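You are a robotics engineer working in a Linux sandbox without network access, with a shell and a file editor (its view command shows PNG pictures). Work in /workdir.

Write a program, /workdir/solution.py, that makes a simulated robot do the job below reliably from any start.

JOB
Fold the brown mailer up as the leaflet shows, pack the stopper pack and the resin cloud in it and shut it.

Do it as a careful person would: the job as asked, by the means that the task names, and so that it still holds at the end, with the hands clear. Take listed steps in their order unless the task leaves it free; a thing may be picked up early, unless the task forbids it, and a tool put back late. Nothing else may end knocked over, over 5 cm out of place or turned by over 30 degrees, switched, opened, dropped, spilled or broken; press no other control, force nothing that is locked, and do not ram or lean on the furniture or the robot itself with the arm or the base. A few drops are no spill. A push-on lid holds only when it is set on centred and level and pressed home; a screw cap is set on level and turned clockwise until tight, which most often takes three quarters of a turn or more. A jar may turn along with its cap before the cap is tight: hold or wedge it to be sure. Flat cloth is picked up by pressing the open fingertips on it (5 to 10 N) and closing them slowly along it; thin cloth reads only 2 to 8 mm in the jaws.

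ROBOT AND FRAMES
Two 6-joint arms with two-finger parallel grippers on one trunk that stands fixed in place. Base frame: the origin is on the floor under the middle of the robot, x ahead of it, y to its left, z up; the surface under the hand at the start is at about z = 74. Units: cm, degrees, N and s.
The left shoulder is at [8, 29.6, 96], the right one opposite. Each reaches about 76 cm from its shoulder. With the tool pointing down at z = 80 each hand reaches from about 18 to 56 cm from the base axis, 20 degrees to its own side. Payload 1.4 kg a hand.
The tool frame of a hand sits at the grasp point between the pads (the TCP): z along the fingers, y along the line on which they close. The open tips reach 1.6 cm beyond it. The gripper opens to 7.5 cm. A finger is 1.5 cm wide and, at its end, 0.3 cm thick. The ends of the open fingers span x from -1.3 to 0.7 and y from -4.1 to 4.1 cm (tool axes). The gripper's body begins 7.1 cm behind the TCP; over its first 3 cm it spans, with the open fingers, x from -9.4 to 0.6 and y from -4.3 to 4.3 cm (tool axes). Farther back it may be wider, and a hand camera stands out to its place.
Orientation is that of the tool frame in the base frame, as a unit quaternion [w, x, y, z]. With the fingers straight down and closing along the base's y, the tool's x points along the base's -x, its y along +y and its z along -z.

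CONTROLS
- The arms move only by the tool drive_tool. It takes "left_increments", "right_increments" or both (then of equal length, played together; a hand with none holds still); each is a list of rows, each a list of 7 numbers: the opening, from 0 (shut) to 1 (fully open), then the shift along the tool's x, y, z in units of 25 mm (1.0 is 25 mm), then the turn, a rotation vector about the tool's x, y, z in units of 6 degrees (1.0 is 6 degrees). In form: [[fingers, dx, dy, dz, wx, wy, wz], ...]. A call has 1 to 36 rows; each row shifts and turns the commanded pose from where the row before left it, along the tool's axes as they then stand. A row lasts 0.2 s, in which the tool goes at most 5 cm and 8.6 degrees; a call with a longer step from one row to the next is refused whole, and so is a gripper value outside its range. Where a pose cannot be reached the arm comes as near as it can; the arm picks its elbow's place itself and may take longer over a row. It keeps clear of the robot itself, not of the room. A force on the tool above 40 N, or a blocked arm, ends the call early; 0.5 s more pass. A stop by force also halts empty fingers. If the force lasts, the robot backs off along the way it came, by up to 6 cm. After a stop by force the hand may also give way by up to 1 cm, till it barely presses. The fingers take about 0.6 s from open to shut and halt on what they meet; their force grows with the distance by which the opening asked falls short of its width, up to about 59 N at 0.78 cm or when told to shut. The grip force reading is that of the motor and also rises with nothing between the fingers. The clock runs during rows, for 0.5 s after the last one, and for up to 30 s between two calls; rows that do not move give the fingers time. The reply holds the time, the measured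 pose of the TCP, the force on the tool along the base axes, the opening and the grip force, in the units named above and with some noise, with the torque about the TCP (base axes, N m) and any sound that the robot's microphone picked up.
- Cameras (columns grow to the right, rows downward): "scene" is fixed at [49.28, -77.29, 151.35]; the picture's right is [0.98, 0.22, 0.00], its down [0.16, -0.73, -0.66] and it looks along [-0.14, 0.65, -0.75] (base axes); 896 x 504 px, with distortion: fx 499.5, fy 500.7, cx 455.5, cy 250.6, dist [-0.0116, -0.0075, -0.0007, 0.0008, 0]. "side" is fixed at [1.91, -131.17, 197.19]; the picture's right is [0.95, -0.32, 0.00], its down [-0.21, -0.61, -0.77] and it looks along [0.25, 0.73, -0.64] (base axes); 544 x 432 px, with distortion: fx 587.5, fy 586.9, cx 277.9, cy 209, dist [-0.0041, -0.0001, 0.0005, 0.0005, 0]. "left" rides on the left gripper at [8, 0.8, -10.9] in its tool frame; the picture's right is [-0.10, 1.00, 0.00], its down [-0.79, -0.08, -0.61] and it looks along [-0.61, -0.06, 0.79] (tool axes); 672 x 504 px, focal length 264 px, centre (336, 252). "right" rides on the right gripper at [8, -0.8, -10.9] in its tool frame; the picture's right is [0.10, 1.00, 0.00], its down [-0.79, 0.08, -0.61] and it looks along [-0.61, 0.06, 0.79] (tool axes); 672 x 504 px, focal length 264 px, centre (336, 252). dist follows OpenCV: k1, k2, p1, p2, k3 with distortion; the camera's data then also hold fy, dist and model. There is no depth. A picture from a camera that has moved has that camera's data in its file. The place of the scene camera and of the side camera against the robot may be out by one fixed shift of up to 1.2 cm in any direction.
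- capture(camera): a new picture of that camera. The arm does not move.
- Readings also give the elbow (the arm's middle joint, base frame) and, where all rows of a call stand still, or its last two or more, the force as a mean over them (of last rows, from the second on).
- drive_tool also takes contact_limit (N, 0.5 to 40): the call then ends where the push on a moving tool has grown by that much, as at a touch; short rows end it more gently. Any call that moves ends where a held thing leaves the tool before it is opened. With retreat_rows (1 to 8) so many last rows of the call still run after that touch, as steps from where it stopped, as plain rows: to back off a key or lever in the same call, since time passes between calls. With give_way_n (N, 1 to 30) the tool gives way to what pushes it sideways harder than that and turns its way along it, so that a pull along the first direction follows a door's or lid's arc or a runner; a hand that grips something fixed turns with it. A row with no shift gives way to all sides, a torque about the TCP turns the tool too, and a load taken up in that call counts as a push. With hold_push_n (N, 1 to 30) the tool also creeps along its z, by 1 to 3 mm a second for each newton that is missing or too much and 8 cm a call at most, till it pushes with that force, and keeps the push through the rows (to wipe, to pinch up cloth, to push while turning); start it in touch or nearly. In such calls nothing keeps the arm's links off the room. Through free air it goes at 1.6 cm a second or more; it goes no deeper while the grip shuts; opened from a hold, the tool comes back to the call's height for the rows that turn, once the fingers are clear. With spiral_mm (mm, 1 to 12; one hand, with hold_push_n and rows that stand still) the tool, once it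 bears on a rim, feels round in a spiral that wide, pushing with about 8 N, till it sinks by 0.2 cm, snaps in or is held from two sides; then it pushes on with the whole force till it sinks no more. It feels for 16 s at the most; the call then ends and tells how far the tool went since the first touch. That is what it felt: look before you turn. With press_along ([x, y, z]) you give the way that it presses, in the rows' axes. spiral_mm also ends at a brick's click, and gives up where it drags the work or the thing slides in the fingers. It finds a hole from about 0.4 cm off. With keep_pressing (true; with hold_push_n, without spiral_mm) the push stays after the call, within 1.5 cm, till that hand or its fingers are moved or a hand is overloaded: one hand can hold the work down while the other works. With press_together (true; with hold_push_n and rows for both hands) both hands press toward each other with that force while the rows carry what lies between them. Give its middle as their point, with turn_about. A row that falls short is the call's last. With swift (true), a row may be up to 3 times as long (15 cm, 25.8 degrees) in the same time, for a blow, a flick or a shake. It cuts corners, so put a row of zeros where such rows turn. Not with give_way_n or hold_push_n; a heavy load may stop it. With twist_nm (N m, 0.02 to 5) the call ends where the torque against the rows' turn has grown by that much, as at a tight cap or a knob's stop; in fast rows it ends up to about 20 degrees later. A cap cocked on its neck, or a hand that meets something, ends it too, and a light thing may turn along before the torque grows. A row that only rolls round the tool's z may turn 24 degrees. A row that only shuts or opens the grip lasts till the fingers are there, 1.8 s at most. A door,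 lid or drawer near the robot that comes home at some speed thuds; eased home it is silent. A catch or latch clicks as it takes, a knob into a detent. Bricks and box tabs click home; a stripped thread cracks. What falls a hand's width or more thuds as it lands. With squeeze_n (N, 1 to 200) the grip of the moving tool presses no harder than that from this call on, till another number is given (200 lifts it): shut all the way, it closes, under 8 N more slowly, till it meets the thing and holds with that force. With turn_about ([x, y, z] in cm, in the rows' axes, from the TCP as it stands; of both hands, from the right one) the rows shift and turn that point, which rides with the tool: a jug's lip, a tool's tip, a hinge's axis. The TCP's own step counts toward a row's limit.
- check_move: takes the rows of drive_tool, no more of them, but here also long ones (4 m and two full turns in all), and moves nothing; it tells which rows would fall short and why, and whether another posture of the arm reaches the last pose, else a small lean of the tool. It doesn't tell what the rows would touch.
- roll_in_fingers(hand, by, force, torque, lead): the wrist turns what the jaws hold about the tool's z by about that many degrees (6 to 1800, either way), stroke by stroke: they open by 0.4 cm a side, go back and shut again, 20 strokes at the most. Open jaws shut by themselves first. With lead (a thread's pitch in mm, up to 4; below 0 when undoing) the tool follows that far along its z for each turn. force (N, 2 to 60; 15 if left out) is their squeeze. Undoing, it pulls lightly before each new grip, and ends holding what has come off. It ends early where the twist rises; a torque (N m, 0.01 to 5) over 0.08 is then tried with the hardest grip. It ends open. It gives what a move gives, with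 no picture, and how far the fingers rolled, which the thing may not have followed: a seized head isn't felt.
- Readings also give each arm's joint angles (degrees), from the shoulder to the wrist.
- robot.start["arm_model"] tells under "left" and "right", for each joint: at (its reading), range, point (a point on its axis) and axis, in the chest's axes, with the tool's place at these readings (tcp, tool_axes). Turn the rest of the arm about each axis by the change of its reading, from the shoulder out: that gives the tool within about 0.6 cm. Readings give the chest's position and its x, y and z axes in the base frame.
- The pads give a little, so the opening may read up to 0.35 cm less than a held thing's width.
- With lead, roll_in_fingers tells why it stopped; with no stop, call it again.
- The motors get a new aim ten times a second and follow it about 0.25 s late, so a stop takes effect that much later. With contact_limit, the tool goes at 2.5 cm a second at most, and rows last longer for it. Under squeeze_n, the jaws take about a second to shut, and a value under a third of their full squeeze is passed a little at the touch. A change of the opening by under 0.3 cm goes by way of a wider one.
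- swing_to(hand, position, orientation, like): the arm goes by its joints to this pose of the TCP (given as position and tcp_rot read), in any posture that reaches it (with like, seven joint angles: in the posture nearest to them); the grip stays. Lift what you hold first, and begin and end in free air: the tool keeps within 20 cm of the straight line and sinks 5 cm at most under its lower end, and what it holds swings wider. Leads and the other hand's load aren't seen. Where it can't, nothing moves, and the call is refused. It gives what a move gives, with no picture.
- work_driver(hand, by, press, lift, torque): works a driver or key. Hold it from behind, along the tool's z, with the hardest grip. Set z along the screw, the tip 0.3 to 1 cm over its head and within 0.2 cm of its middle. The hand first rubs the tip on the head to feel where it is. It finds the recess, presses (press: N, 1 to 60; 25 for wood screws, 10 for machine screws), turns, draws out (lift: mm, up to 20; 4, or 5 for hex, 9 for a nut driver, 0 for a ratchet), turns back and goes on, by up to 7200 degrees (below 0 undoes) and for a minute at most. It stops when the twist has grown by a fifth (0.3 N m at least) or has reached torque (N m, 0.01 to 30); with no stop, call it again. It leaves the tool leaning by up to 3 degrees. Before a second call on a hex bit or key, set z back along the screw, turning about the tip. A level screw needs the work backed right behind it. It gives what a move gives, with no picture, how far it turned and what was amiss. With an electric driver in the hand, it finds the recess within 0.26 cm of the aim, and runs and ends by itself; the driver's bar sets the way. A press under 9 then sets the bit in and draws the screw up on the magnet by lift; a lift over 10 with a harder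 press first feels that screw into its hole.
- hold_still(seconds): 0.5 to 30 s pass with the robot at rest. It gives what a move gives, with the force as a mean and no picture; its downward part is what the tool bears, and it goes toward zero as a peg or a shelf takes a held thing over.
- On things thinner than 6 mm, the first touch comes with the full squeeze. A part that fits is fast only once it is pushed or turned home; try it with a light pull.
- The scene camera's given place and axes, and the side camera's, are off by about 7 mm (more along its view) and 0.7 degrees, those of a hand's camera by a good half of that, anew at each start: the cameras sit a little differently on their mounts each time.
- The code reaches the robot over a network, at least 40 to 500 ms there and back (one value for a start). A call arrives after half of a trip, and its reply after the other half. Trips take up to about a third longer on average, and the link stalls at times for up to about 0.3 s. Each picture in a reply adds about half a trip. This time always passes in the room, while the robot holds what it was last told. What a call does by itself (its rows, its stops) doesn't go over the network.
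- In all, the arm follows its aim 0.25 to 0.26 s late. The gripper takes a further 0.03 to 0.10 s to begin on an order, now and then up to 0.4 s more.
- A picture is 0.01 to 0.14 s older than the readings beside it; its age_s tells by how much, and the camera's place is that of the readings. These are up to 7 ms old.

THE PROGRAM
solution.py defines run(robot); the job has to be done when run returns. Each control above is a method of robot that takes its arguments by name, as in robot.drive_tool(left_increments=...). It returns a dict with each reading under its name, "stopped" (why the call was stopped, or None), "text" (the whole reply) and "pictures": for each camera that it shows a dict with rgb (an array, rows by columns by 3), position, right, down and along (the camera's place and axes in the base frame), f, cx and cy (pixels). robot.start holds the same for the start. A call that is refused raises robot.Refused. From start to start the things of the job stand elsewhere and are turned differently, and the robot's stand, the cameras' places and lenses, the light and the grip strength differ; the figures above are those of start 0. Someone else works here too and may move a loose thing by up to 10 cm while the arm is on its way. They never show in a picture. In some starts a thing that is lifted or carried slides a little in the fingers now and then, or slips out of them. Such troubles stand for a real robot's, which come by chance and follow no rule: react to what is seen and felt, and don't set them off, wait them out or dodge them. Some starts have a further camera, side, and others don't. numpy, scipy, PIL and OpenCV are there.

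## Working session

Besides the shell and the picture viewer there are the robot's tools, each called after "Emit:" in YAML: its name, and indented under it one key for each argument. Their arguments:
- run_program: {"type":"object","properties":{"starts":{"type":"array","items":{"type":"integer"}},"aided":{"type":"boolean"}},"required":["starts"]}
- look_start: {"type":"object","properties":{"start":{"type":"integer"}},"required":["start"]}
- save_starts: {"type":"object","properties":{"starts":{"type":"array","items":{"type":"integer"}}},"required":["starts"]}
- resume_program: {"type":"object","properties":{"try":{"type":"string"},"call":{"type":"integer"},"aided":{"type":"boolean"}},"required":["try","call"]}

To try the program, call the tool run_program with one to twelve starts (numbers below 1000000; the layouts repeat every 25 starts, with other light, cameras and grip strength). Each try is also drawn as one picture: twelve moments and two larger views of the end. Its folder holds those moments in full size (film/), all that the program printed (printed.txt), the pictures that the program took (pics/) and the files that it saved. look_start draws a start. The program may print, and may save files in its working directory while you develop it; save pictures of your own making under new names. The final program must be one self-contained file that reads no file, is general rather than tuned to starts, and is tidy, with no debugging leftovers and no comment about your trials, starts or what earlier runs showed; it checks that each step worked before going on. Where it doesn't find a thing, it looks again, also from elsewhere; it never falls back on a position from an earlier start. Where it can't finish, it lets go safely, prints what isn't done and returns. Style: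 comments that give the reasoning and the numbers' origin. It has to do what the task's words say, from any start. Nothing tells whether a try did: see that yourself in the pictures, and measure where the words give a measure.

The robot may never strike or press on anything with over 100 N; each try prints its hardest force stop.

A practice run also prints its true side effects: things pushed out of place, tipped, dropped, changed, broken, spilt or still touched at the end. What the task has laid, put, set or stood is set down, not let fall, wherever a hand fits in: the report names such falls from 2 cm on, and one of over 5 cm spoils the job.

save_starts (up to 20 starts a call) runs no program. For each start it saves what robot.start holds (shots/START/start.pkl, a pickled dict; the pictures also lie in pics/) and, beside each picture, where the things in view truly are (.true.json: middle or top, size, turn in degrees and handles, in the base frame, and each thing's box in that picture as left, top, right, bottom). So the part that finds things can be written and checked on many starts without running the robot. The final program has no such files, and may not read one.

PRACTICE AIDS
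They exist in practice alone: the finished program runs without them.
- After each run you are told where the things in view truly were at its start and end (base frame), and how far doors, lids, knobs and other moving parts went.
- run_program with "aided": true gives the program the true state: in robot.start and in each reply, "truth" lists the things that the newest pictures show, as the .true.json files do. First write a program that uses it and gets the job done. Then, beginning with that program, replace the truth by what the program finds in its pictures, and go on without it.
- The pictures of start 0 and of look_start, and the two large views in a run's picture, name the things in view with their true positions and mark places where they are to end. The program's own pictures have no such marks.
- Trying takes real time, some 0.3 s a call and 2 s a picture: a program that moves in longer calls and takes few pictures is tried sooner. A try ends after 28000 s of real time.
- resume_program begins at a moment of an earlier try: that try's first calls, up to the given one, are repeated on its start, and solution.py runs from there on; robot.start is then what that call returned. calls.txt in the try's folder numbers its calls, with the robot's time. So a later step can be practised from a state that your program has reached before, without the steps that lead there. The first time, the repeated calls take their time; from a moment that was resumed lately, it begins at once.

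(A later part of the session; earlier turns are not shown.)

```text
truly, at the end (base frame, cm): brown mailer middle [46.6, 2.3, 74.1], turned -107.0 degrees; stopper pack middle [46.1, -1.1, 75.3], turned 168.0 degrees; brown mailer inside top [47.0, 2.2, 74.3], turned -107.0 degrees; resin cloud middle [48.3, 4.9, 75.2], turned -20.0 degrees; round mirror middle [47.5, -38.0, 74.7], turned -90.0 degrees; brown mailer left front ear middle [46.2, 11.3, 77.2], turned to 89.5 degrees (shut 90.0, open 0.0); brown mailer right wall top middle [44.2, -5.9, 80.5], turned to 80.6 degrees (shut 90.0, open 0.0); long gold ray middle [35.9, -50.7, 74.6], turned 93.0 degrees; brown mailer left wall top middle [49.1, 10.5, 80.5], turned to 81.3 degrees (shut 90.0, open 0.0); brown mailer right front ear middle [41.4, -5.0, 77.2], turned to 89.5 degrees (shut 90.0, open 0.0); brown mailer right outer wall middle [44.1, -6.2, 77.3], turned to 89.6 degrees (shut 90.0, open 0.0); brown mailer front wall middle [41.6, 3.8, 77.3], turned to 89.1 degrees (shut 90.0, open 0.0); brown mailer right inner wall middle [44.3, -5.5, 77.5], turned to 98.6 degrees (shut 90.0, open 0.0); brown mailer tuck flap middle [41.9, 3.7, 77.4], turned to 89.5 degrees (shut 90.0, open 0.0); brown mailer right lid wing middle [44.5, -5.1, 78.0], turned to 90.6 degrees (shut 90.0, open 0.0); brown mailer left outer wall middle [49.1, 10.8, 77.3], turned to 89.6 degrees (shut 90.0, open 0.0)
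truly, parts that move: brown mailer right front ear turns from 90 (shut) to 0 (open) degrees: -0 at the start, -10.3 to 150.9 on the way, 89.5 at the end; brown mailer left front ear turns from 90 (shut) to 0 (open) degrees: -0 at the start, -10.3 to 164.5 on the way, 89.5 at the end; brown mailer right wall top turns from 90 (shut) to 0 (open) degrees: -0 at the start, -0 to 98.3 on the way, 80.6 at the end; brown mailer right inner wall turns from 90 (shut) to 0 (open) degrees: -0 at the start, -0 to 110.7 on the way, 98.6 at the end; brown mailer right outer wall turns from 90 (shut) to 0 (open) degrees: -0 at the start, -1.8 to 90.4 on the way, 89.6 at the end; brown mailer front wall turns from 90 (shut) to 0 (open) degrees: 0 at the start, 0 to 141.5 on the way, 89.1 at the end; brown mailer left outer wall turns from 90 (shut) to 0 (open) degrees: -0 at the start, -0 to 90.7 on the way, 89.6 at the end; brown mailer left wall top turns from 90 (shut) to 0 (open) degrees: -0 at the start, -0.5 to 96.9 on the way, 81.3 at the end

start 204: the program ran to its end; ended at 1004 s after 361 calls; force stops 0; side effects: none; picture: runs/090_start204/film.png
truly, at the start (base frame, cm): brown mailer middle [40.7, -0.4, 74.1], turned -73.0 degrees; stopper pack middle [37.9, -25.5, 75.0], turned -40.0 degrees; brown mailer inside top [41.1, -0.3, 74.3], turned -73.0 degrees; resin cloud middle [49.7, 21.4, 74.9], turned 58.0 degrees; brown mailer left front ear middle [29.7, 7.4, 74.1], turned to -0.0 degrees (shut 90.0, open 0.0); brown mailer left wall top middle [36.1, 14.3, 74.1], turned to -0.0 degrees (shut 90.0, open 0.0); brown mailer left inner wall middle [35.1, 17.6, 74.1], turned to -0.0 degrees (shut 90.0, open 0.0); brown mailer left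 outer wall middle [37.1, 11.0, 74.1], turned to -0.0 degrees (shut 90.0, open 0.0); brown mailer right front ear middle [36.1, -13.1, 74.1], turned to -0.0 degrees (shut 90.0, open 0.0); brown mailer left back ear middle [45.3, 12.3, 74.1], turned to 0.0 degrees (shut 90.0, open 0.0); brown mailer front wall middle [32.8, -2.9, 74.1], turned to 0.0 degrees (shut 90.0, open 0.0); brown mailer right outer wall middle [44.3, -11.9, 74.1], turned to -0.0 degrees (shut 90.0, open 0.0); brown mailer right wall top middle [45.3, -15.2, 74.1], turned to -0.0 degrees (shut 90.0, open 0.0); brown mailer back wall middle [48.7, 2.0, 74.1], turned to -0.0 degrees (shut 90.0, open 0.0); brown mailer right inner wall middle [46.4, -18.5, 74.1], turned to -0.0 degrees (shut 90.0, open 0.0); brown mailer left lid wing middle [53.4, 14.0, 74.1], turned to 0.0 degrees (shut 90.0, open 0.0)
truly, at the end (base frame, cm): brown mailer middle [44.8, -0.7, 74.1], turned -105.0 degrees; stopper pack middle [44.6, -4.5, 75.3], turned -17.0 degrees; brown mailer inside top [45.1, -0.8, 74.3], turned -105.0 degrees; resin cloud middle [46.0, 2.1, 75.2], turned -15.0 degrees; brown mailer right wall top middle [42.5, -8.9, 80.5], turned to 79.9 degrees (shut 90.0, open 0.0); brown mailer right front ear middle [39.7, -8.2, 77.2], turned to 89.5 degrees (shut 90.0, open 0.0); brown mailer right outer wall middle [42.4, -9.3, 77.3], turned to 89.6 degrees (shut 90.0, open 0.0); brown mailer right inner wall middle [42.6, -8.6, 77.5], turned to 99.3 degrees (shut 90.0, open 0.0); brown mailer right lid wing middle [42.9, -8.2, 77.9], turned to 90.4 degrees (shut 90.0, open 0.0); brown mailer right back ear middle [45.2, -9.7, 77.1], turned to 89.5 degrees (shut 90.0, open 0.0); brown mailer left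 front ear middle [44.1, 8.3, 77.2], turned to 89.5 degrees (shut 90.0, open 0.0); brown mailer left wall top middle [47.0, 7.5, 80.5], turned to 80.2 degrees (shut 90.0, open 0.0); round mirror middle [42.5, -48.0, 74.7], turned -90.0 degrees; brown mailer left outer wall middle [47.1, 7.8, 77.3], turned to 89.6 degrees (shut 90.0, open 0.0); brown mailer left inner wall middle [46.9, 7.1, 77.5], turned to 99.1 degrees (shut 90.0, open 0.0); brown mailer left lid wing middle [46.9, 6.5, 77.9], turned to 93.0 degrees (shut 90.0, open 0.0)
truly, parts that move: brown mailer left front ear turns from 90 (shut) to 0 (open) degrees: -0 at the start, -8 to 159 on the way, 89.5 at the end; brown mailer left wall top turns from 90 (shut) to 0 (open) degrees: -0 at the start, -0.7 to 94.2 on the way, 80.2 at the end; brown mailer left inner wall turns from 90 (shut) to 0 (open) degrees: -0 at the start, -0 to 110.2 on the way, 99.1 at the end; brown mailer left outer wall turns from 90 (shut) to 0 (open) degrees: -0 at the start, -0.1 to 90.5 on the way, 89.6 at the end; brown mailer right front ear turns from 90 (shut) to 0 (open) degrees: -0 at the start, -8 to 159.5 on the way, 89.5 at the end; brown mailer left back ear turns from 90 (shut) to 0 (open) degrees: 0 at the start, -18 to 162.2 on the way, 89.5 at the end; brown mailer front wall turns from 90 (shut) to 0 (open) degrees: 0 at the start, 0 to 140.4 on the way, 89.1 at the end; brown mailer right outer wall turns from 90 (shut) to 0 (open) degrees: -0 at the start, -1.8 to 90.4 on the way, 89.6 at the end

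start 208: the program ran to its end; ended at 1019 s after 371 calls; force stops 0; side effects: none; picture: runs/090_start208/film.png
truly, at the start (base frame, cm): brown mailer middle [45.1, 5.1, 74.2], turned -112.0 degrees; stopper pack middle [35.2, -32.7, 75.0], turned 92.0 degrees; brown mailer inside top [45.5, 4.9, 74.3], turned -112.0 degrees; resin cloud middle [44.9, 32.4, 74.9], turned 169.0 degrees; brown mailer right inner wall middle [38.0, -12.4, 74.2], turned to -0.0 degrees (shut 90.0, open 0.0); brown mailer right wall top middle [39.3, -9.3, 74.2], turned to -0.0 degrees (shut 90.0, open 0.0); brown mailer left front ear middle [41.6, 18.1, 74.2], turned to -0.0 degrees (shut 90.0, open 0.0); brown mailer right front ear middle [33.5, -1.8, 74.2], turned to -0.0 degrees (shut 90.0, open 0.0); brown mailer right outer wall middle [40.6, -6.0, 74.2], turned to 0.0 degrees (shut 90.0, open 0.0); brown mailer front wall middle [37.4, 8.2, 74.2], turned to -0.0 degrees (shut 90.0, open 0.0); brown mailer left outer wall middle [49.6, 16.2, 74.2], turned to 0.0 degrees (shut 90.0, open 0.0); brown mailer left wall top middle [51.0, 19.4, 74.2], turned to -0.0 degrees (shut 90.0, open 0.0); brown mailer right back ear middle [48.6, -8.0, 74.2], turned to -0.0 degrees (shut 90.0, open 0.0); brown mailer left inner wall middle [52.2, 22.6, 74.2], turned to -0.0 degrees (shut 90.0, open 0.0); brown mailer left back ear middle [56.7, 12.0, 74.2], turned to -0.0 degrees (shut 90.0, open 0.0); brown mailer back wall middle [52.8, 1.9, 74.2], turned to -0.0 degrees (shut 90.0, open 0.0)
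truly, at the end (base frame, cm): brown mailer middle [44.9, -0.3, 74.1], turned -105.0 degrees; stopper pack middle [44.5, -3.6, 75.3], turned 166.0 degrees; resin cloud middle [46.5, 3.2, 75.2], turned 170.0 degrees; brown mailer right wall top middle [42.8, -8.6, 80.5], turned to 80.5 degrees (shut 90.0, open 0.0); brown mailer right front ear middle [40.0, -7.8, 77.2], turned to 89.5 degrees (shut 90.0, open 0.0); brown mailer right outer wall middle [42.7, -8.9, 77.3], turned to 89.6 degrees (shut 90.0, open 0.0); brown mailer right inner wall middle [42.9, -8.2, 77.5], turned to 98.7 degrees (shut 90.0, open 0.0); brown mailer right lid wing middle [43.1, -7.8, 77.9], turned to 90.4 degrees (shut 90.0, open 0.0); brown mailer right back ear middle [45.5, -9.3, 77.1], turned to 89.5 degrees (shut 90.0, open 0.0); brown mailer left front ear middle [44.3, 8.7, 77.2], turned to 89.5 degrees (shut 90.0, open 0.0); brown mailer left wall top middle [47.1, 7.9, 80.5], turned to 80.1 degrees (shut 90.0, open 0.0); brown mailer left outer wall middle [47.2, 8.2, 77.3], turned to 89.6 degrees (shut 90.0, open 0.0); brown mailer left inner wall middle [47.0, 7.6, 77.5], turned to 99.1 degrees (shut 90.0, open 0.0); brown mailer left lid wing middle [47.0, 7.1, 77.9], turned to 91.1 degrees (shut 90.0, open 0.0); brown mailer front wall middle [39.9, 1.0, 77.3], turned to 89.1 degrees (shut 90.0, open 0.0); brown mailer tuck flap middle [40.2, 0.9, 77.2], turned to 88.2 degrees (shut 90.0, open 0.0)
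truly, parts that move: brown mailer right inner wall turns from 90 (shut) to 0 (open) degrees: -0 at the start, -0 to 108.3 on the way, 98.7 at the end; brown mailer right wall top turns from 90 (shut) to 0 (open) degrees: -0 at the start, -0.1 to 99.4 on the way, 80.5 at the end; brown mailer left front ear turns from 90 (shut) to 0 (open) degrees: -0 at the start, -8.6 to 163.6 on the way, 89.5 at the end; brown mailer right front ear turns from 90 (shut) to 0 (open) degrees: -0 at the start, -8.6 to 159.8 on the way, 89.5 at the end; brown mailer right outer wall turns from 90 (shut) to 0 (open) degrees: 0 at the start, -0.9 to 90.4 on the way, 89.6 at the end; brown mailer front wall turns from 90 (shut) to 0 (open) degrees: -0 at the start, -0 to 140.7 on the way, 89.1 at the end; brown mailer left outer wall turns from 90 (shut) to 0 (open) degrees: 0 at the start, -0.1 to 90.4 on the way, 89.6 at the end; brown mailer left wall top turns from 90 (shut) to 0 (open) degrees: -0 at the start, -0.3 to 94.6 on the way, 80.1 at the end

start 209: the program ran to its end; ended at 1055 s after 374 calls; force stops 0; side effects: none; picture: runs/090_start209/film.png
truly, at the start (base frame, cm): brown mailer middle [51.5, 6.7, 74.2], turned 37.0 degrees; stopper pack middle [39.2, -24.1, 75.0], turned 158.0 degrees; brown mailer inside top [51.3, 7.0, 74.3], turned 37.0 degrees; resin cloud middle [63.6, 37.9, 74.9], turned -139.0 degrees; brown mailer left inner wall middle [36.5, -4.7, 74.2], turned to -0.0 degrees (shut 90.0, open 0.0); brown mailer tuck flap middle [36.9, 26.0, 74.1], turned to 0.0 degrees (shut 90.0, open 0.0); brown mailer left lid wing middle [33.6, 13.8, 74.2], turned to -0.0 degrees (shut 90.0, open 0.0); brown mailer lid middle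 [41.6, 19.8, 74.2], turned to -0.0 degrees (shut 90.0, open 0.0); brown mailer left wall top middle [39.2, -2.6, 74.2], turned to -0.0 degrees (shut 90.0, open 0.0); brown mailer left outer wall middle [42.0, -0.5, 74.2], turned to 0.0 degrees (shut 90.0, open 0.0); brown mailer left back ear middle [38.0, 6.7, 74.2], turned to -0.0 degrees (shut 90.0, open 0.0); brown mailer back wall middle [46.5, 13.3, 74.2], turned to -0.0 degrees (shut 90.0, open 0.0); brown mailer left front ear middle [47.9, -6.3, 74.2], turned to -0.0 degrees (shut 90.0, open 0.0); brown mailer right lid wing middle [49.6, 25.8, 74.2], turned to -0.0 degrees (shut 90.0, open 0.0); brown mailer right back ear middle [55.2, 19.7, 74.2], turned to -0.0 degrees (shut 90.0, open 0.0); brown mailer front wall middle [56.5, 0.1, 74.2], turned to -0.0 degrees (shut 90.0, open 0.0)
truly, at the end (base frame, cm): brown mailer middle [47.4, 0.7, 74.1], turned -108.0 degrees; stopper pack middle [47.1, -2.7, 75.3], turned 162.0 degrees; brown mailer inside top [47.8, 0.5, 74.3], turned -108.0 degrees; resin cloud middle [49.1, 3.7, 75.2], turned 163.0 degrees; brown mailer right wall top middle [44.7, -7.4, 80.5], turned to 80.6 degrees (shut 90.0, open 0.0); brown mailer right front ear middle [42.0, -6.5, 77.2], turned to 89.5 degrees (shut 90.0, open 0.0); brown mailer right outer wall middle [44.6, -7.7, 77.3], turned to 89.6 degrees (shut 90.0, open 0.0); brown mailer right inner wall middle [44.9, -7.1, 77.5], turned to 98.7 degrees (shut 90.0, open 0.0); brown mailer right lid wing middle [45.2, -6.7, 77.9], turned to 90.9 degrees (shut 90.0, open 0.0); brown mailer right back ear middle [47.4, -8.3, 77.1], turned to 89.5 degrees (shut 90.0, open 0.0); brown mailer left front ear middle [47.2, 9.7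, 77.2], turned to 89.5 degrees (shut 90.0, open 0.0); brown mailer left wall top middle [50.0, 8.8, 80.5], turned to 80.9 degrees (shut 90.0, open 0.0); brown mailer front wall middle [42.4, 2.3, 77.3], turned to 89.1 degrees (shut 90.0, open 0.0); brown mailer tuck flap middle [42.7, 2.2, 77.2], turned to 88.2 degrees (shut 90.0, open 0.0); brown mailer left outer wall middle [50.1, 9.1, 77.3], turned to 89.6 degrees (shut 90.0, open 0.0); brown mailer left inner wall middle [49.9, 8.4, 77.5], turned to 98.4 degrees (shut 90.0, open 0.0)
truly, parts that move: brown mailer left inner wall turns from 90 (shut) to 0 (open) degrees: -0 at the start, -0.1 to 109.1 on the way, 98.4 at the end; brown mailer tuck flap turns from 90 (shut) to 0 (open) degrees: 0 at the start, 0 to 121.3 on the way, 88.2 at the end; brown mailer left lid wing turns from 90 (shut) to 0 (open) degrees: -0 at the start, -0 to 163.5 on the way, 90.1 at the end; brown mailer lid turns from 90 (shut) to 0 (open) degrees: -0 at the start, -2.2 to 91.5 on the way, 91.4 at the end; brown mailer left wall top turns from 90 (shut) to 0 (open) degrees: -0 at the start, -0 to 97.2 on the way, 80.9 at the end; brown mailer left outer wall turns from 90 (shut) to 0 (open) degrees: 0 at the start, 0 to 90.4 on the way, 89.6 at the end; brown mailer left back ear turns from 90 (shut) to 0 (open) degrees: -0 at the start, -16.6 to 159.3 on the way, 89.5 at the end; brown mailer back wall turns from 90 (shut) to 0 (open) degrees: -0 at the start, -0.2 to 137.5 on the way, 91.2 at the end

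start 211: the program ran to its end; ended at 985 s after 371 calls; force stops 0; side effects: none; picture: runs/090_start211/film.png
truly, at the start (base frame, cm): brown mailer middle [37.0, 1.4, 74.1], turned -61.0 degrees; stopper pack middle [40.5, -29.9, 75.0], turned 90.0 degrees; brown mailer inside top [37.3, 1.6, 74.3], turned -61.0 degrees; resin cloud middle [39.6, 31.8, 74.9], turned -162.0 degrees; brown mailer right front ear middle [35.2, -12.0, 74.1], turned to -0.0 degrees (shut 90.0, open 0.0); brown mailer front wall middle [29.8, -2.7, 74.1], turned to 0.0 degrees (shut 90.0, open 0.0); brown mailer right outer wall middle [42.9, -9.1, 74.1], turned to -0.0 degrees (shut 90.0, open 0.0); brown mailer right wall top middle [44.6, -12.1, 74.1], turned to -0.0 degrees (shut 90.0, open 0.0); brown mailer right inner wall middle [46.3, -15.0, 74.1], turned to -0.0 degrees (shut 90.0, open 0.0); brown mailer left wall top middle [29.4, 14.9, 74.1], turned to -0.0 degrees (shut 90.0, open 0.0); brown mailer left outer wall middle [31.1, 11.8, 74.1], turned to -0.0 degrees (shut 90.0, open 0.0); brown mailer left inner wall middle [27.7, 17.8, 74.1], turned to -0.0 degrees (shut 90.0, open 0.0); brown mailer left front ear middle [24.6, 6.7, 74.1], turned to -0.0 degrees (shut 90.0, open 0.0); brown mailer right back ear middle [49.4, -4.0, 74.1], turned to 0.0 degrees (shut 90.0, open 0.0); brown mailer left back ear middle [38.8, 14.8, 74.1], turned to 0.0 degrees (shut 90.0, open 0.0); brown mailer back wall middle [44.2, 5.5, 74.1], turned to -0.0 degrees (shut 90.0, open 0.0)
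truly, at the end (base frame, cm): brown mailer middle [44.3, -2.4, 74.1], turned -99.0 degrees; stopper pack middle [44.6, -6.1, 75.3], turned -11.0 degrees; brown mailer inside top [44.7, -2.5, 74.3], turned -99.0 degrees; resin cloud middle [45.4, 0.9, 75.2], turned 175.0 degrees; brown mailer right wall top middle [43.1, -10.8, 80.5], turned to 81.3 degrees (shut 90.0, open 0.0); brown mailer right front ear middle [40.2, -10.4, 77.2], turned to 89.5 degrees (shut 90.0, open 0.0); brown mailer right outer wall middle [43.0, -11.2, 77.3], turned to 89.6 degrees (shut 90.0, open 0.0); brown mailer right inner wall middle [43.1, -10.5, 77.5], turned to 98.0 degrees (shut 90.0, open 0.0); brown mailer right lid wing middle [43.3, -10.0, 77.9], turned to 90.3 degrees (shut 90.0, open 0.0); round mirror middle [42.5, -43.0, 74.7], turned -90.0 degrees; brown mailer right back ear middle [45.8, -11.3, 77.1], turned to 89.5 degrees (shut 90.0, open 0.0); brown mailer left front ear middle [42.7, 6.4, 77.2], turned to 89.5 degrees (shut 90.0, open 0.0); brown mailer left wall top middle [45.6, 6.0, 80.5], turned to 80.1 degrees (shut 90.0, open 0.0); brown mailer front wall middle [39.2, -1.7, 77.3], turned to 89.1 degrees (shut 90.0, open 0.0); brown mailer tuck flap middle [39.5, -1.7, 77.2], turned to 88.2 degrees (shut 90.0, open 0.0); long gold ray middle [30.9, -55.7, 74.6], turned 93.0 degrees
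truly, parts that move: brown mailer right front ear turns from 90 (shut) to 0 (open) degrees: -0 at the start, -7.5 to 155.8 on the way, 89.5 at the end; brown mailer front wall turns from 90 (shut) to 0 (open) degrees: 0 at the start, 0 to 140.1 on the way, 89.1 at the end; brown mailer right outer wall turns from 90 (shut) to 0 (open) degrees: -0 at the start, -1.3 to 90.4 on the way, 89.6 at the end; brown mailer right wall top turns from 90 (shut) to 0 (open) degrees: -0 at the start, -0 to 99.4 on the way, 81.3 at the end; brown mailer right inner wall turns from 90 (shut) to 0 (open) degrees: -0 at the start, -0 to 107.9 on the way, 98 at the end; brown mailer left wall top turns from 90 (shut) to 0 (open) degrees: -0 at the start, -0.1 to 94.4 on the way, 80.1 at the end; brown mailer left outer wall turns from 90 (shut) to 0 (open) degrees: -0 at the start, -0.2 to 90.4 on the way, 89.6 at the end; brown mailer left inner wall turns from 90 (shut) to 0 (open) degrees: -0 at the start, -0 to 109.1 on the way, 99.1 at the end

start 212: the program ran to its end; ended at 1018 s after 391 calls; force stops 0; side effects: none; picture: runs/090_start212/film.png
truly, at the start (base frame, cm): brown mailer middle [43.4, 8.9, 74.2], turned -106.0 degrees; stopper pack middle [51.1, -15.8, 75.0], turned 36.0 degrees; brown mailer inside top [43.8, 8.8, 74.3], turned -106.0 degrees; resin cloud middle [41.8, 35.0, 74.9], turned 140.0 degrees; brown mailer left front ear middle [38.6, 21.5, 74.2], turned to -0.0 degrees (shut 90.0, open 0.0); long gold ray middle [40.9, -50.7, 74.6], turned 93.0 degrees; brown mailer front wall middle [35.4, 11.2, 74.2], turned to -0.0 degrees (shut 90.0, open 0.0); brown mailer left outer wall middle [46.7, 20.4, 74.2], turned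 to 0.0 degrees (shut 90.0, open 0.0); brown mailer left wall top middle [47.7, 23.8, 74.2], turned to -0.0 degrees (shut 90.0, open 0.0); brown mailer left inner wall middle [48.7, 27.0, 74.2], turned to -0.0 degrees (shut 90.0, open 0.0); long gold ray middle [46.1, -50.7, 74.6], turned 88.0 degrees; round mirror middle [52.5, -38.0, 74.7], turned -90.0 degrees; long gold ray middle [51.0, -50.7, 74.6], turned 91.0 degrees; brown mailer right front ear middle [32.5, 0.9, 74.2], turned to -0.0 degrees (shut 90.0, open 0.0); brown mailer left back ear middle [54.2, 16.9, 74.2], turned to -0.0 degrees (shut 90.0, open 0.0); brown mailer back wall middle [51.4, 6.6, 74.2], turned to -0.0 degrees (shut 90.0, open 0.0)
truly, at the end (base frame, cm): brown mailer middle [49.4, -1.3, 74.1], turned -115.0 degrees; stopper pack middle [48.7, -4.9, 75.3], turned -26.0 degrees; resin cloud middle [51.4, 1.5, 75.2], turned 159.0 degrees; brown mailer right wall top middle [45.8, -9.0, 80.5], turned to 79.9 degrees (shut 90.0, open 0.0); brown mailer right front ear middle [43.1, -7.8, 77.2], turned to 89.5 degrees (shut 90.0, open 0.0); brown mailer right outer wall middle [45.6, -9.3, 77.3], turned to 89.6 degrees (shut 90.0, open 0.0); brown mailer right inner wall middle [45.9, -8.7, 77.5], turned to 99.4 degrees (shut 90.0, open 0.0); brown mailer right lid wing middle [46.3, -8.3, 77.9], turned to 92.0 degrees (shut 90.0, open 0.0); brown mailer right back ear middle [48.4, -10.2, 77.1], turned to 89.5 degrees (shut 90.0, open 0.0); long gold ray middle [40.9, -50.7, 74.6], turned 93.0 degrees; round mirror middle [52.5, -38.0, 74.7], turned -90.0 degrees; long gold ray middle [46.1, -50.7, 74.6], turned 88.0 degrees; brown mailer left front ear middle [50.3, 7.7, 77.2],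 turned to 89.5 degrees (shut 90.0, open 0.0); brown mailer front wall middle [44.6, 0.9, 77.3], turned to 89.1 degrees (shut 90.0, open 0.0); brown mailer lid middle [49.4, -1.3, 80.2], turned to 91.2 degrees (shut 90.0, open 0.0); brown mailer tuck flap middle [44.9, 0.8, 77.2], turned to 88.4 degrees (shut 90.0, open 0.0)
truly, parts that move: brown mailer left front ear turns from 90 (shut) to 0 (open) degrees: -0 at the start, -7.8 to 154.9 on the way, 89.5 at the end; brown mailer front wall turns from 90 (shut) to 0 (open) degrees: -0 at the start, -0 to 140.3 on the way, 89.1 at the end; brown mailer left outer wall turns from 90 (shut) to 0 (open) degrees: 0 at the start, -0.1 to 90.4 on the way, 89.6 at the end; brown mailer left wall top turns from 90 (shut) to 0 (open) degrees: -0 at the start, -0.3 to 93.9 on the way, 79.6 at the end; brown mailer left inner wall turns from 90 (shut) to 0 (open) degrees: -0 at the start, -0 to 108.6 on the way, 99.6 at the end; brown mailer right front ear turns from 90 (shut) to 0 (open) degrees: -0 at the start, -7.8 to 159.7 on the way, 89.5 at the end; brown mailer left back ear turns from 90 (shut) to 0 (open) degrees: -0 at the start, -20.5 to 161.1 on the way, 89.5 at the end; brown mailer back wall turns from 90 (shut) to 0 (open) degrees: -0 at the start, -0.3 to 138.3 on the way, 91.2 at the end

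start 213: the program ran to its end; ended at 1019 s after 406 calls; force stops 0; side effects: none; picture: runs/090_start213/film.png
truly, at the start (base frame, cm): brown mailer middle [47.3, -7.7, 74.1], turned -101.0 degrees; stopper pack middle [42.9, -22.7, 75.3], turned -6.0 degrees; brown mailer inside top [47.7, -7.7, 74.3], turned -101.0 degrees; resin cloud middle [70.4, 22.3, 74.9], turned 56.0 degrees; brown mailer left front ear middle [41.3, 4.4, 74.1], turned to -0.0 degrees (shut 90.0, open 0.0); brown mailer front wall middle [39.2, -6.1, 74.2], turned to -0.0 degrees (shut 90.0, open 0.0); brown mailer left outer wall middle [49.6, 4.1, 74.1], turned to -0.0 degrees (shut 90.0, open 0.0); brown mailer left wall top middle [50.2, 7.5, 74.1], turned to 0.0 degrees (shut 90.0, open 0.0); brown mailer left inner wall middle [50.9, 10.9, 74.1], turned to 0.0 degrees (shut 90.0, open 0.0); brown mailer right front ear middle [37.2, -16.7, 74.2], turned to -0.0 degrees (shut 90.0, open 0.0); brown mailer right outer wall middle [45.0, -19.4, 74.1], turned to -0.0 degrees (shut 90.0, open 0.0); brown mailer right wall top middle [44.3, -22.9, 74.1], turned to 0.0 degrees (shut 90.0, open 0.0); brown mailer right inner wall middle [43.6, -26.2, 74.1], turned to 0.0 degrees (shut 90.0, open 0.0); brown mailer left back ear middle [57.3, 1.3, 74.1], turned to 0.0 degrees (shut 90.0, open 0.0); brown mailer back wall middle [55.4, -9.3, 74.1], turned to -0.0 degrees (shut 90.0, open 0.0); brown mailer right back ear middle [53.2, -19.8, 74.2], turned to -0.0 degrees (shut 90.0, open 0.0)
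truly, at the end (base frame, cm): brown mailer middle [48.6, -1.5, 74.1], turned -115.0 degrees; stopper pack middle [47.4, -4.7, 75.3], turned -27.0 degrees; brown mailer inside top [49.0, -1.7, 74.3], turned -115.0 degrees; resin cloud middle [50.2, 1.4, 75.2], turned -21.0 degrees; brown mailer right wall top middle [45.0, -9.3, 80.5], turned to 80.0 degrees (shut 90.0, open 0.0); brown mailer right front ear middle [42.4, -8.0, 77.2], turned to 89.5 degrees (shut 90.0, open 0.0); brown mailer right outer wall middle [44.9, -9.6, 77.3], turned to 89.6 degrees (shut 90.0, open 0.0); brown mailer right inner wall middle [45.2, -8.9, 77.5], turned to 99.2 degrees (shut 90.0, open 0.0); brown mailer right lid wing middle [45.5, -8.6, 77.9], turned to 89.4 degrees (shut 90.0, open 0.0); brown mailer right back ear middle [47.6, -10.4, 77.1], turned to 89.5 degrees (shut 90.0, open 0.0); brown mailer left front ear middle [49.5, 7.4, 77.2], turned to 89.5 degrees (shut 90.0, open 0.0); brown mailer lid middle [48.6, -1.5, 80.2], turned to 91.4 degrees (shut 90.0, open 0.0); brown mailer left wall top middle [52.1, 6.2, 80.5], turned to 78.9 degrees (shut 90.0, open 0.0); brown mailer front wall middle [43.9, 0.7, 77.3], turned to 89.1 degrees (shut 90.0, open 0.0); brown mailer tuck flap middle [44.1, 0.5, 77.2], turned to 88.2 degrees (shut 90.0, open 0.0); brown mailer left outer wall middle [52.3, 6.5, 77.3], turned to 89.7 degrees (shut 90.0, open 0.0)
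truly, parts that move: brown mailer left front ear turns from 90 (shut) to 0 (open) degrees: -0 at the start, -4.6 to 158 on the way, 89.5 at the end; brown mailer front wall turns from 90 (shut) to 0 (open) degrees: -0 at the start, -0 to 138.1 on the way, 89.1 at the end; brown mailer left outer wall turns from 90 (shut) to 0 (open) degrees: -0 at the start, -0.1 to 90.4 on the way, 89.7 at the end; brown mailer left wall top turns from 90 (shut) to 0 (open) degrees: 0 at the start, -0.6 to 90.2 on the way, 78.9 at the end; brown mailer left inner wall turns from 90 (shut) to 0 (open) degrees: 0 at the start, 0 to 109 on the way, 100.4 at the end; brown mailer right front ear turns from 90 (shut) to 0 (open) degrees: -0 at the start, -4.6 to 163.7 on the way, 89.5 at the end; brown mailer right outer wall turns from 90 (shut) to 0 (open) degrees: -0 at the start, -1.1 to 90.4 on the way, 89.6 at the end; brown mailer right wall top turns from 90 (shut) to 0 (open) degrees: 0 at the start, -0.2 to 99.3 on the way, 80 at the end
```

```bash
cd /workdir; ./ev 90 260
```

```text
144 front:reloc front:reloc front:reloc hand over hand over
145 front#1 hand over
200 front#1 hand over [outerR:tab did not click home] outerR#1
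203 front:reloc [front:stopped in row 13 (left hand] front:reloc front#1 hand over [outerL:tab did not click home] outerL#1
204 
208 
209 front:reloc hand over [outerR:tab did not click home] outerR#1
211 front#1 front#1
212 lookout r front#1
213 front#1 [outerR:tab did not click home] outerR#1
219 front:reloc front:reloc front:reloc front#1 front#2 front#1 hand over [outerR:tab did not click home] outerR#1 hand over
224 lookout l front:reloc lookout l
```

```bash
cd /workdir && cp -r src src_v9 && cat fin && ./fin && wc solution.py && wc -l src/*
```

```text
#!/bin/bash
# the final program: the sources without their debugging lines
cd /workdir; cat src/*.py | grep -v '# DEBUG$' > solution.py; python3 -m py_compile solution.py; python3 -m pyflakes solution.py 2>/dev/null; wc solution.py
  2287  14233 110997 solution.py
  2287  14233 110997 solution.py
   186 src/a_base.py
    37 src/b_cam.py
   157 src/c_model.py
   235 src/d_fit.py
   109 src/e_state.py
   163 src/f_rig.py
   123 src/g_find.py
   248 src/h_paths.py
   308 src/i_bench.py
   260 src/j_items.py
   403 src/k_fold.py
    87 src/l_run.py
  2316 total
```

```bash
cd /workdir && cat src/a_base.py src/b_cam.py src/c_model.py
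```

```text
import re
from contextlib import suppress
from itertools import product
from typing import NamedTuple

import numpy as np
import cv2
from scipy.optimize import least_squares
from scipy.spatial.transform import Rotation

HANDS = ("left", "right")
UP = np.array([0.0, 0.0, 1.0])
TIP = 1.6 * UP  # the middle of the fingertips in the tool frame


def vec(*a):
    return np.array(a, float)


def unit(v):
    v = np.asarray(v, float)
    return v / np.linalg.norm(v)


def rot(axis, deg):
    """Rotation matrix about an axis."""
    return cv2.Rodrigues(unit(axis) * np.radians(deg))[0]


def rotvec(R):
    """Rotation vector of a matrix, in degrees."""
    return np.degrees(Rotation.from_matrix(R).as_rotvec())


def from_rotvec(w):
    return cv2.Rodrigues(np.radians(np.asarray(w, float)))[0]


def rx(a):
    return rot((1, 0, 0), a)


def ry(a):
    return rot((0, 1, 0), a)


def rz(a):
    return rot((0, 0, 1), a)


def pose(p=(0, 0, 0), R=None):
    T = np.eye(4)
    T[:3, 3] = p
    if R is not None:
        T[:3, :3] = R
    return T


def inv(T):
    R = T[:3, :3].T
    return pose(-R @ T[:3, 3], R)


def apply(T, pts):
    return np.asarray(pts, float) @ T[:3, :3].T + T[:3, 3]


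def between(A, B, s):
    """The pose a share s of the way from A to B."""
    w = rotvec(A[:3, :3].T @ B[:3, :3])
    return pose(A[:3, 3] + s * (B[:3, 3] - A[:3, 3]), A[:3, :3] @ from_rotvec(s * w))


def nudged(T, x):
    """A pose shifted by x[:3] and turned about its own origin by x[3:6], along the outer axes."""
    return pose(T[:3, 3] + x[:3], from_rotvec(x[3:6]) @ T[:3, :3])


def pose_change(A, B):
    return np.concatenate([B[:3, 3] - A[:3, 3], rotvec(B[:3, :3] @ A[:3, :3].T)])


def first_good(options, margin_of, enough):
    """The first option whose margin is enough, or else the best; and its margin."""
    best = None, -np.inf
    for option in options:
        best = max(best, (option, margin_of(option)), key=lambda pair: pair[1])
        if best[1] >= enough:
            break
    return best


def wrap(a):
    return (a + 180.0) % 360.0 - 180.0


def sind(a):
    return np.sin(np.radians(a))


def cosd(a):
    return np.cos(np.radians(a))


def atan2d(y, x):
    return np.degrees(np.arctan2(y, x))


# Link lengths and joint ranges as robot.start["arm_model"] gives them.
ARM_BASE = {"left": vec(6, 30, 96), "right": vec(6, -30, 96)}
UPPER_ARM, FOREARM, FOREARM_BEND = 26.4, np.hypot(24.5, 6.0), atan2d(6.0, 24.5)
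WRIST_LINK = 7.4
WRIST_IN_TOOL = vec(-4.4, 0, -16.63)
TOOL_AT_ZERO = np.array([[0, 0, 1], [0, 1, 0], [-1, 0, 0]], float)
JOINT_LOW = vec(-148, -88, -88, -88, -88, -118)
JOINT_HIGH = vec(148, 118, 85, 88, 88, 118)


def joints_for(hand, T):
    """Elbow-up joint angles for a tool pose, and the least room (degrees) to any limit."""
    w = apply(T, WRIST_IN_TOOL) - ARM_BASE[hand]
    a1 = atan2d(w[1], w[0])
    M = rz(-a1) @ T[:3, :3] @ TOOL_AT_ZERO.T
    pitch = atan2d(-M[2, 0], M[0, 0])
    a5 = np.degrees(np.arcsin(np.clip(M[1, 0], -1, 1)))
    a6 = atan2d(-M[1, 2], M[1, 1])
    r = np.hypot(w[0], w[1]) - 2.0 - WRIST_LINK * cosd(pitch)
    z = w[2] + WRIST_LINK * sind(pitch)
    d = np.hypot(r, z)
    c = (d * d - UPPER_ARM ** 2 - FOREARM ** 2) / (2 * UPPER_ARM * FOREARM)
    bend = np.degrees(np.arccos(np.clip(c, -1, 1)))
    a2 = 90 - atan2d(z, r) - atan2d(FOREARM * sind(bend), UPPER_ARM + FOREARM * cosd(bend))
    a3 = bend - 90 + FOREARM_BEND
    q = vec(a1, a2, a3, pitch - a2 - a3, a5, a6)
    # An arm within 0.7 cm of full stretch jerks as it bends again; a cm of reach counts as 6 degrees.
    room = min((q - JOINT_LOW).min(), (JOINT_HIGH - q).min(), 6.0 * (UPPER_ARM + FOREARM - 0.7 - d))
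    return q, room


def tool_pose(reply, hand):
    w, x, y, z = reply[hand + "_tcp_rot"]
    return pose(reply[hand + "_position"], Rotation.from_quat([x, y, z, w]).as_matrix())


def arm_chain(hand, q):
    """Tool pose for joint angles, with a point on each joint's axis and that axis."""
    R1 = rz(q[0])
    R2 = R1 @ ry(q[1])
    R3 = R2 @ ry(q[2])
    R4 = R3 @ ry(q[3])
    R5 = R4 @ rz(q[4])
    R = R5 @ rx(q[5]) @ TOOL_AT_ZERO
    shoulder = ARM_BASE[hand] + 2.0 * R1[:, 0]
    elbow = shoulder + UPPER_ARM * R2[:, 2]
    pitch = elbow + R3 @ (24.5, 0, 6.0)
    wrist = pitch + WRIST_LINK * R4[:, 0]
    points = np.array([ARM_BASE[hand], shoulder, elbow, pitch, wrist, wrist])
    axes = np.array([UP, R1[:, 1], R1[:, 1], R1[:, 1], R4[:, 2], R5[:, 0]])
    return pose(wrist - R @ WRIST_IN_TOOL, R), points, axes


def within_reach(hand, T, margin):
    """The nearest pose that leaves the joints a margin; the fingertips' place counts more than the lean."""
    q, room = joints_for(hand, T)
    if room >= margin:
        return T
    low, high = JOINT_LOW + margin, JOINT_HIGH - margin
    low[2] = FOREARM_BEND - 70 + margin  # the elbow stays bent

    def error(q):
        return pose_change(T @ pose(TIP), arm_chain(hand, q)[0] @ pose(TIP)) * (1, 1, 1, 0.06, 0.06, 0.06)

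    return arm_chain(hand, least_squares(error, np.clip(q, low, high), bounds=(low, high), max_nfev=12).x)[0]


JOINT_STIFFNESS = vec(250, 280, 250, 35, 14, 11)  # N m per radian, from force readings against lag


def pushing(hand, T, force, point):
    """The pose to command so that the soft arm, held at T, exerts a force with a point of its tool."""
    _, points, axes = arm_chain(hand, joints_for(hand, T)[0])
    p = apply(T, point)
    J = np.cross(axes, p - points)
    bend = J @ force / 100 / JOINT_STIFFNESS
    R = from_rotvec(np.degrees(bend @ axes)) @ T[:3, :3]
    return pose(p + bend @ J - R @ point, R)


class Picture:
    """A picture with its camera: T is the camera's pose (x right, y down, z along)."""

    def __init__(self, camera, data, readings):
        self.camera, self.readings = camera, readings
        self.rgb = np.ascontiguousarray(data["rgb"], np.uint8)
        self.h, self.w = self.rgb.shape[:2]
        u, _, vt = np.linalg.svd(np.array([data["right"], data["down"], data["along"]], float).T)
        self.T = pose(data["position"], u @ vt)
        self.read = tool_pose(readings, camera) if camera in HANDS else self.T
        self.f = vec(data["f"], data.get("fy", data["f"]))
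        self.c = vec(data["cx"], data["cy"])
        self.dist = np.array(data.get("dist", np.zeros(5)), float)

    def pixels(self, P):
        """Pixels of points given in the camera's frame."""
        z = np.maximum(P[..., 2], 0.5)
        x, y = np.clip(P[..., 0] / z, -20, 20), np.clip(P[..., 1] / z, -20, 20)
        if self.dist.any():
            k1, k2, p1, p2, k3 = self.dist
            r2 = np.minimum(x * x + y * y, 2.0)
            k = 1 + r2 * (k1 + r2 * (k2 + r2 * k3))
            x, y = (x * k + 2 * p1 * x * y + p2 * (r2 + 2 * x * x),
                    y * k + p1 * (r2 + 2 * y * y) + 2 * p2 * x * y)
        return np.stack([x, y], -1) * self.f + self.c - 0.5

    def project(self, P, T=None):
        return self.pixels(apply(inv(self.T if T is None else T), P))

    def on_plane(self, uv, z):
        """Where the rays through pixels meet a level plane."""
        K = np.array([[self.f[0], 0, self.c[0] - 0.5], [0, self.f[1], self.c[1] - 0.5], [0, 0, 1]])
        xy = cv2.undistortPoints(np.asarray(uv, float).reshape(-1, 1, 2), K, self.dist)[:, 0]
        rays = np.c_[xy, np.ones(len(xy))] @ self.T[:3, :3].T
        return (self.T[:3, 3] + rays * (z - self.T[2, 3]) / np.minimum(rays[:, 2:], -1e-3))[:, :2]


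BOARD = 0.3


def build_panels():
    """The blank lying flat: u to its right, v toward the lid, origin under the floor's middle.

    name -> (parent, point on the crease, way the panel sticks out, outline, free edges)."""
    def mirrored(half):
        return half + [(-u, v) for u, v in half[::-1]]

    def both_ends(half):
        return half + [(u, -v) for u, v in half[::-1]]

    notch = [(1.05 * cosd(a), -11.4 + 1.05 * sind(a)) for a in (0, 36, 72)]
    corner = [(5.2 + 2 * cosd(a), 25.0 + 2 * sind(a)) for a in (0, 30, 60, 90)]
    panels = {
        "floor": (None, (0, 0), (0, 1), mirrored([(8.84, -5.15), (8.84, 5.15)]), []),
        "front": ("floor", (0, -5.15), (0, -1), mirrored([(8.6, -5.15), (8.6, -11.4)] + notch), range(1, 8)),
        "back": ("floor", (0, 5.15), (0, 1), mirrored([(8.6, 5.15), (8.6, 11.45)]), []),
        "lid": ("back", (0, 11.45), (0, 1), mirrored([(7.7, 11.45), (7.7, 21.43)]), []),
        "tuck": ("lid", (0, 21.43), (0, 1), mirrored([(7.2, 21.43)] + corner), range(9)),
    }
    ear = [(8.5, 5.42), (12.8, 5.42), (13.27, 5.9), (13.27, 9.58), (10.7, 11.0), (8.5, 11.1)]
    wing = [(7.7, 11.6), (8.6, 11.7), (10.0, 12.4), (11.5, 13.8), (12.9, 15.9), (12.9, 18.8), (7.7, 20.9)]
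    for side, s in (("L", -1), ("R", 1)):
        for name, parent, outline, free in (
                ("front_ear", "front", [(u, -v) for u, v in ear], range(5)),
                ("back_ear", "back", ear, range(5)),
                ("wing", "lid", wing, range(6)),
                ("outer", "floor", both_ends([(8.84, 5.15), (15.14, 5.15)]), (0, 2)),
                ("top", "outer" + side, both_ends([(15.14, 4.8), (15.81, 4.8)]), (0, 2)),
                ("inner", "top" + side, both_ends([(15.81, 4.77), (21.9, 4.5)]), range(3))):
            panels[name + side] = (parent, (s * outline[0][0], 0), (s, 0), [(s * u, v) for u, v in outline], free)
    return {name: (parent, vec(*at, BOARD / 2), vec(*out, 0), np.array(outline, float), list(free))
            for name, (parent, at, out, outline, free) in panels.items()}


PANELS = build_panels()
CREASES = list(PANELS)[1:]


def panel_poses(angles):
    """For each panel the motion from its flat place to its folded one (box frame)."""
    poses = {}
    for name, (parent, at, out, _, _) in PANELS.items():
        if parent is None:
            poses[name] = np.eye(4)
        else:
            R = rot((out[1], -out[0], 0), angles.get(name, 0.0))
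            poses[name] = poses[parent] @ pose(at - R @ at, R)
    return poses


def inside(outline, pts):
    """Which points lie in a polygon."""
    a, b = outline[:, None], np.roll(outline, -1, 0)[:, None]
    x, y = pts[:, 0], pts[:, 1]
    spans = (a[..., 1] > y) != (b[..., 1] > y)
    cross = a[..., 0] + (y - a[..., 1]) * (b[..., 0] - a[..., 0]) / (b[..., 1] - a[..., 1] + 1e-12)
    return (spans & (x < cross)).sum(0) % 2 == 1


def edge_samples(name, spacing=0.45):
    """Points along a panel's outline, their outward normals, and the panel beyond (-1 at a cut edge)."""
    outline, free = PANELS[name][3:]
    following = np.roll(outline, -1, 0)
    turn = np.sign(np.sum(outline[:, 0] * following[:, 1] - outline[:, 1] * following[:, 0]))
    pts, normals, cut = [], [], []
    for i, (a, b) in enumerate(zip(outline, following)):
        n = int(np.linalg.norm(b - a) / spacing)
        d = unit(b - a)
        for k in range(n):
            pts.append((*(a + (b - a) * (k + 0.5) / n), BOARD / 2))
            normals.append((turn * d[1], -turn * d[0], 0))
            cut.append(i in free)
    pts, normals, cut = np.array(pts), np.array(normals), np.array(cut)
    covers = np.array([inside(panel[3], pts + 0.2 * normals) for panel in PANELS.values()])
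    use = cut | covers.any(0)
    return pts[use], normals[use], np.where(cut, -1, covers.argmax(0))[use]


EDGES = {name: edge_samples(name) for name in PANELS}


def block(xs, ys, zs):
    return np.array([(x, y, z) for x in xs for y in ys for z in zs], float)


def surface_points(angles):
    """Points 2 cm apart all over the mailer (box frame)."""
    flat = block(range(-21, 22, 2), np.arange(-10.7, 27, 1.95), (BOARD / 2,))
    return np.vstack([apply(T, flat[inside(PANELS[name][3], flat)]) for name, T in panel_poses(angles).items()])


# A finger's cross sections from the tip back (tool z, least x, greatest x, thickness).
FINGER = [(1.6, -0.5, 0.5, 0.3), (-1.0, -2.9, 0.6, 0.85), (-3.0, -5.1, 0.7, 1.9),
          (-4.3, -9.3, 0.7, 2.9), (-6.5, -9.3, 0.7, 2.9)]


def gripper_pieces(gap):
    """Convex pieces of the gripper in the tool frame."""
    pieces = [block((-9.4, 0.7), (-4.5, 4.5), (-8.3, -5.4)), block((-7.4, -1.4), (-3, 3), (-19.5, -8.3))]
    for s in (-1, 1):
        rings = [block((x0, x1), (s * gap / 2, s * (gap / 2 + t)), (z,)) for z, x0, x1, t in FINGER]
        pieces += [np.vstack(pair) for pair in zip(rings, rings[1:])]
    return pieces


def gripper_clearance(T, gap, points):
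    """How near the gripper comes to some points."""
    local = apply(inv(T), points)
    return min(np.linalg.norm(local - np.clip(local, P.min(0), P.max(0)), axis=1).min(initial=99) for P in gripper_pieces(gap))


def arm_capsules(hand, T):
    """The arm's links, wrist motors and camera as (end, end, radius) in the base frame."""
    _, P, A = arm_chain(hand, joints_for(hand, T)[0])
    lift = np.cross(unit(P[3] - P[2]), A[2])
    return [(P[1], P[2], 4.0), (P[2], P[2] + 5.5 * lift, 4.5), (P[2] + 5.5 * lift, P[3], 3.8),
            (P[3], P[4] + 6 * A[4], 3.8), (P[4] + 3 * A[4], P[4] + 7 * A[4], 3.6),
            (*apply(T, [(-4.4, 0, -9), (-4.4, 0, -17)]), 3.3),
            (*apply(T, [(-1.5, 0, -11.8), (8, 0, -11.8)]), 0.8),
            (*apply(T, [(8.4, -0.8, -11.8), (8.4, 0.8, -11.8)]), 1.8)]


def segment_gaps(A, B):
    """Least distances between two lists of capsules, as a table."""
    s = np.linspace(0, 1, 9)[:, None, None]
    a0, a1, ra = (np.array(c) for c in zip(*A))
    b0, b1, rb = (np.array(c) for c in zip(*B))
    p = (a0 + s * (a1 - a0))[:, :, None] - b0
    d = b1 - b0
    t = np.clip((p * d).sum(-1) / (d * d).sum(-1), 0, 1)
    return np.linalg.norm(p - t[..., None] * d, axis=-1).min(0) - ra[:, None] - rb


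def hand_capsules(T):
    palm = [(*apply(T, [(x, -3, -6.5), (x, 3, -6.5)]), 2.0) for x in (-7.6, -4.4, -1.2)]
    return palm + [(*apply(T, [(0, 0, 1.0), (x, 0, -4.5)]), 0.7) for x in (0, -6.5)]


def spheres(capsules):
    a, b, r = (np.array(c) for c in zip(*capsules))
    return np.vstack([a, (a + b) / 2, b]), np.tile(r, 3)


PLATE = vec(-5, -44, 82), vec(16, 44, 89.3)  # opposite corners


def self_clearance(poses):
    """How near the arms come to each other and to the plate that carries them."""
    bodies = [arm_capsules(hand, T) + hand_capsules(T) for hand, T in poses.items()]
    pts, radii = spheres([capsule for body in bodies for capsule in body[2:]])
    plate = (np.linalg.norm(pts - np.clip(pts, *PLATE), axis=1) - radii).min()
    return min(plate, segment_gaps(*bodies).min()) if len(bodies) == 2 else plate
```

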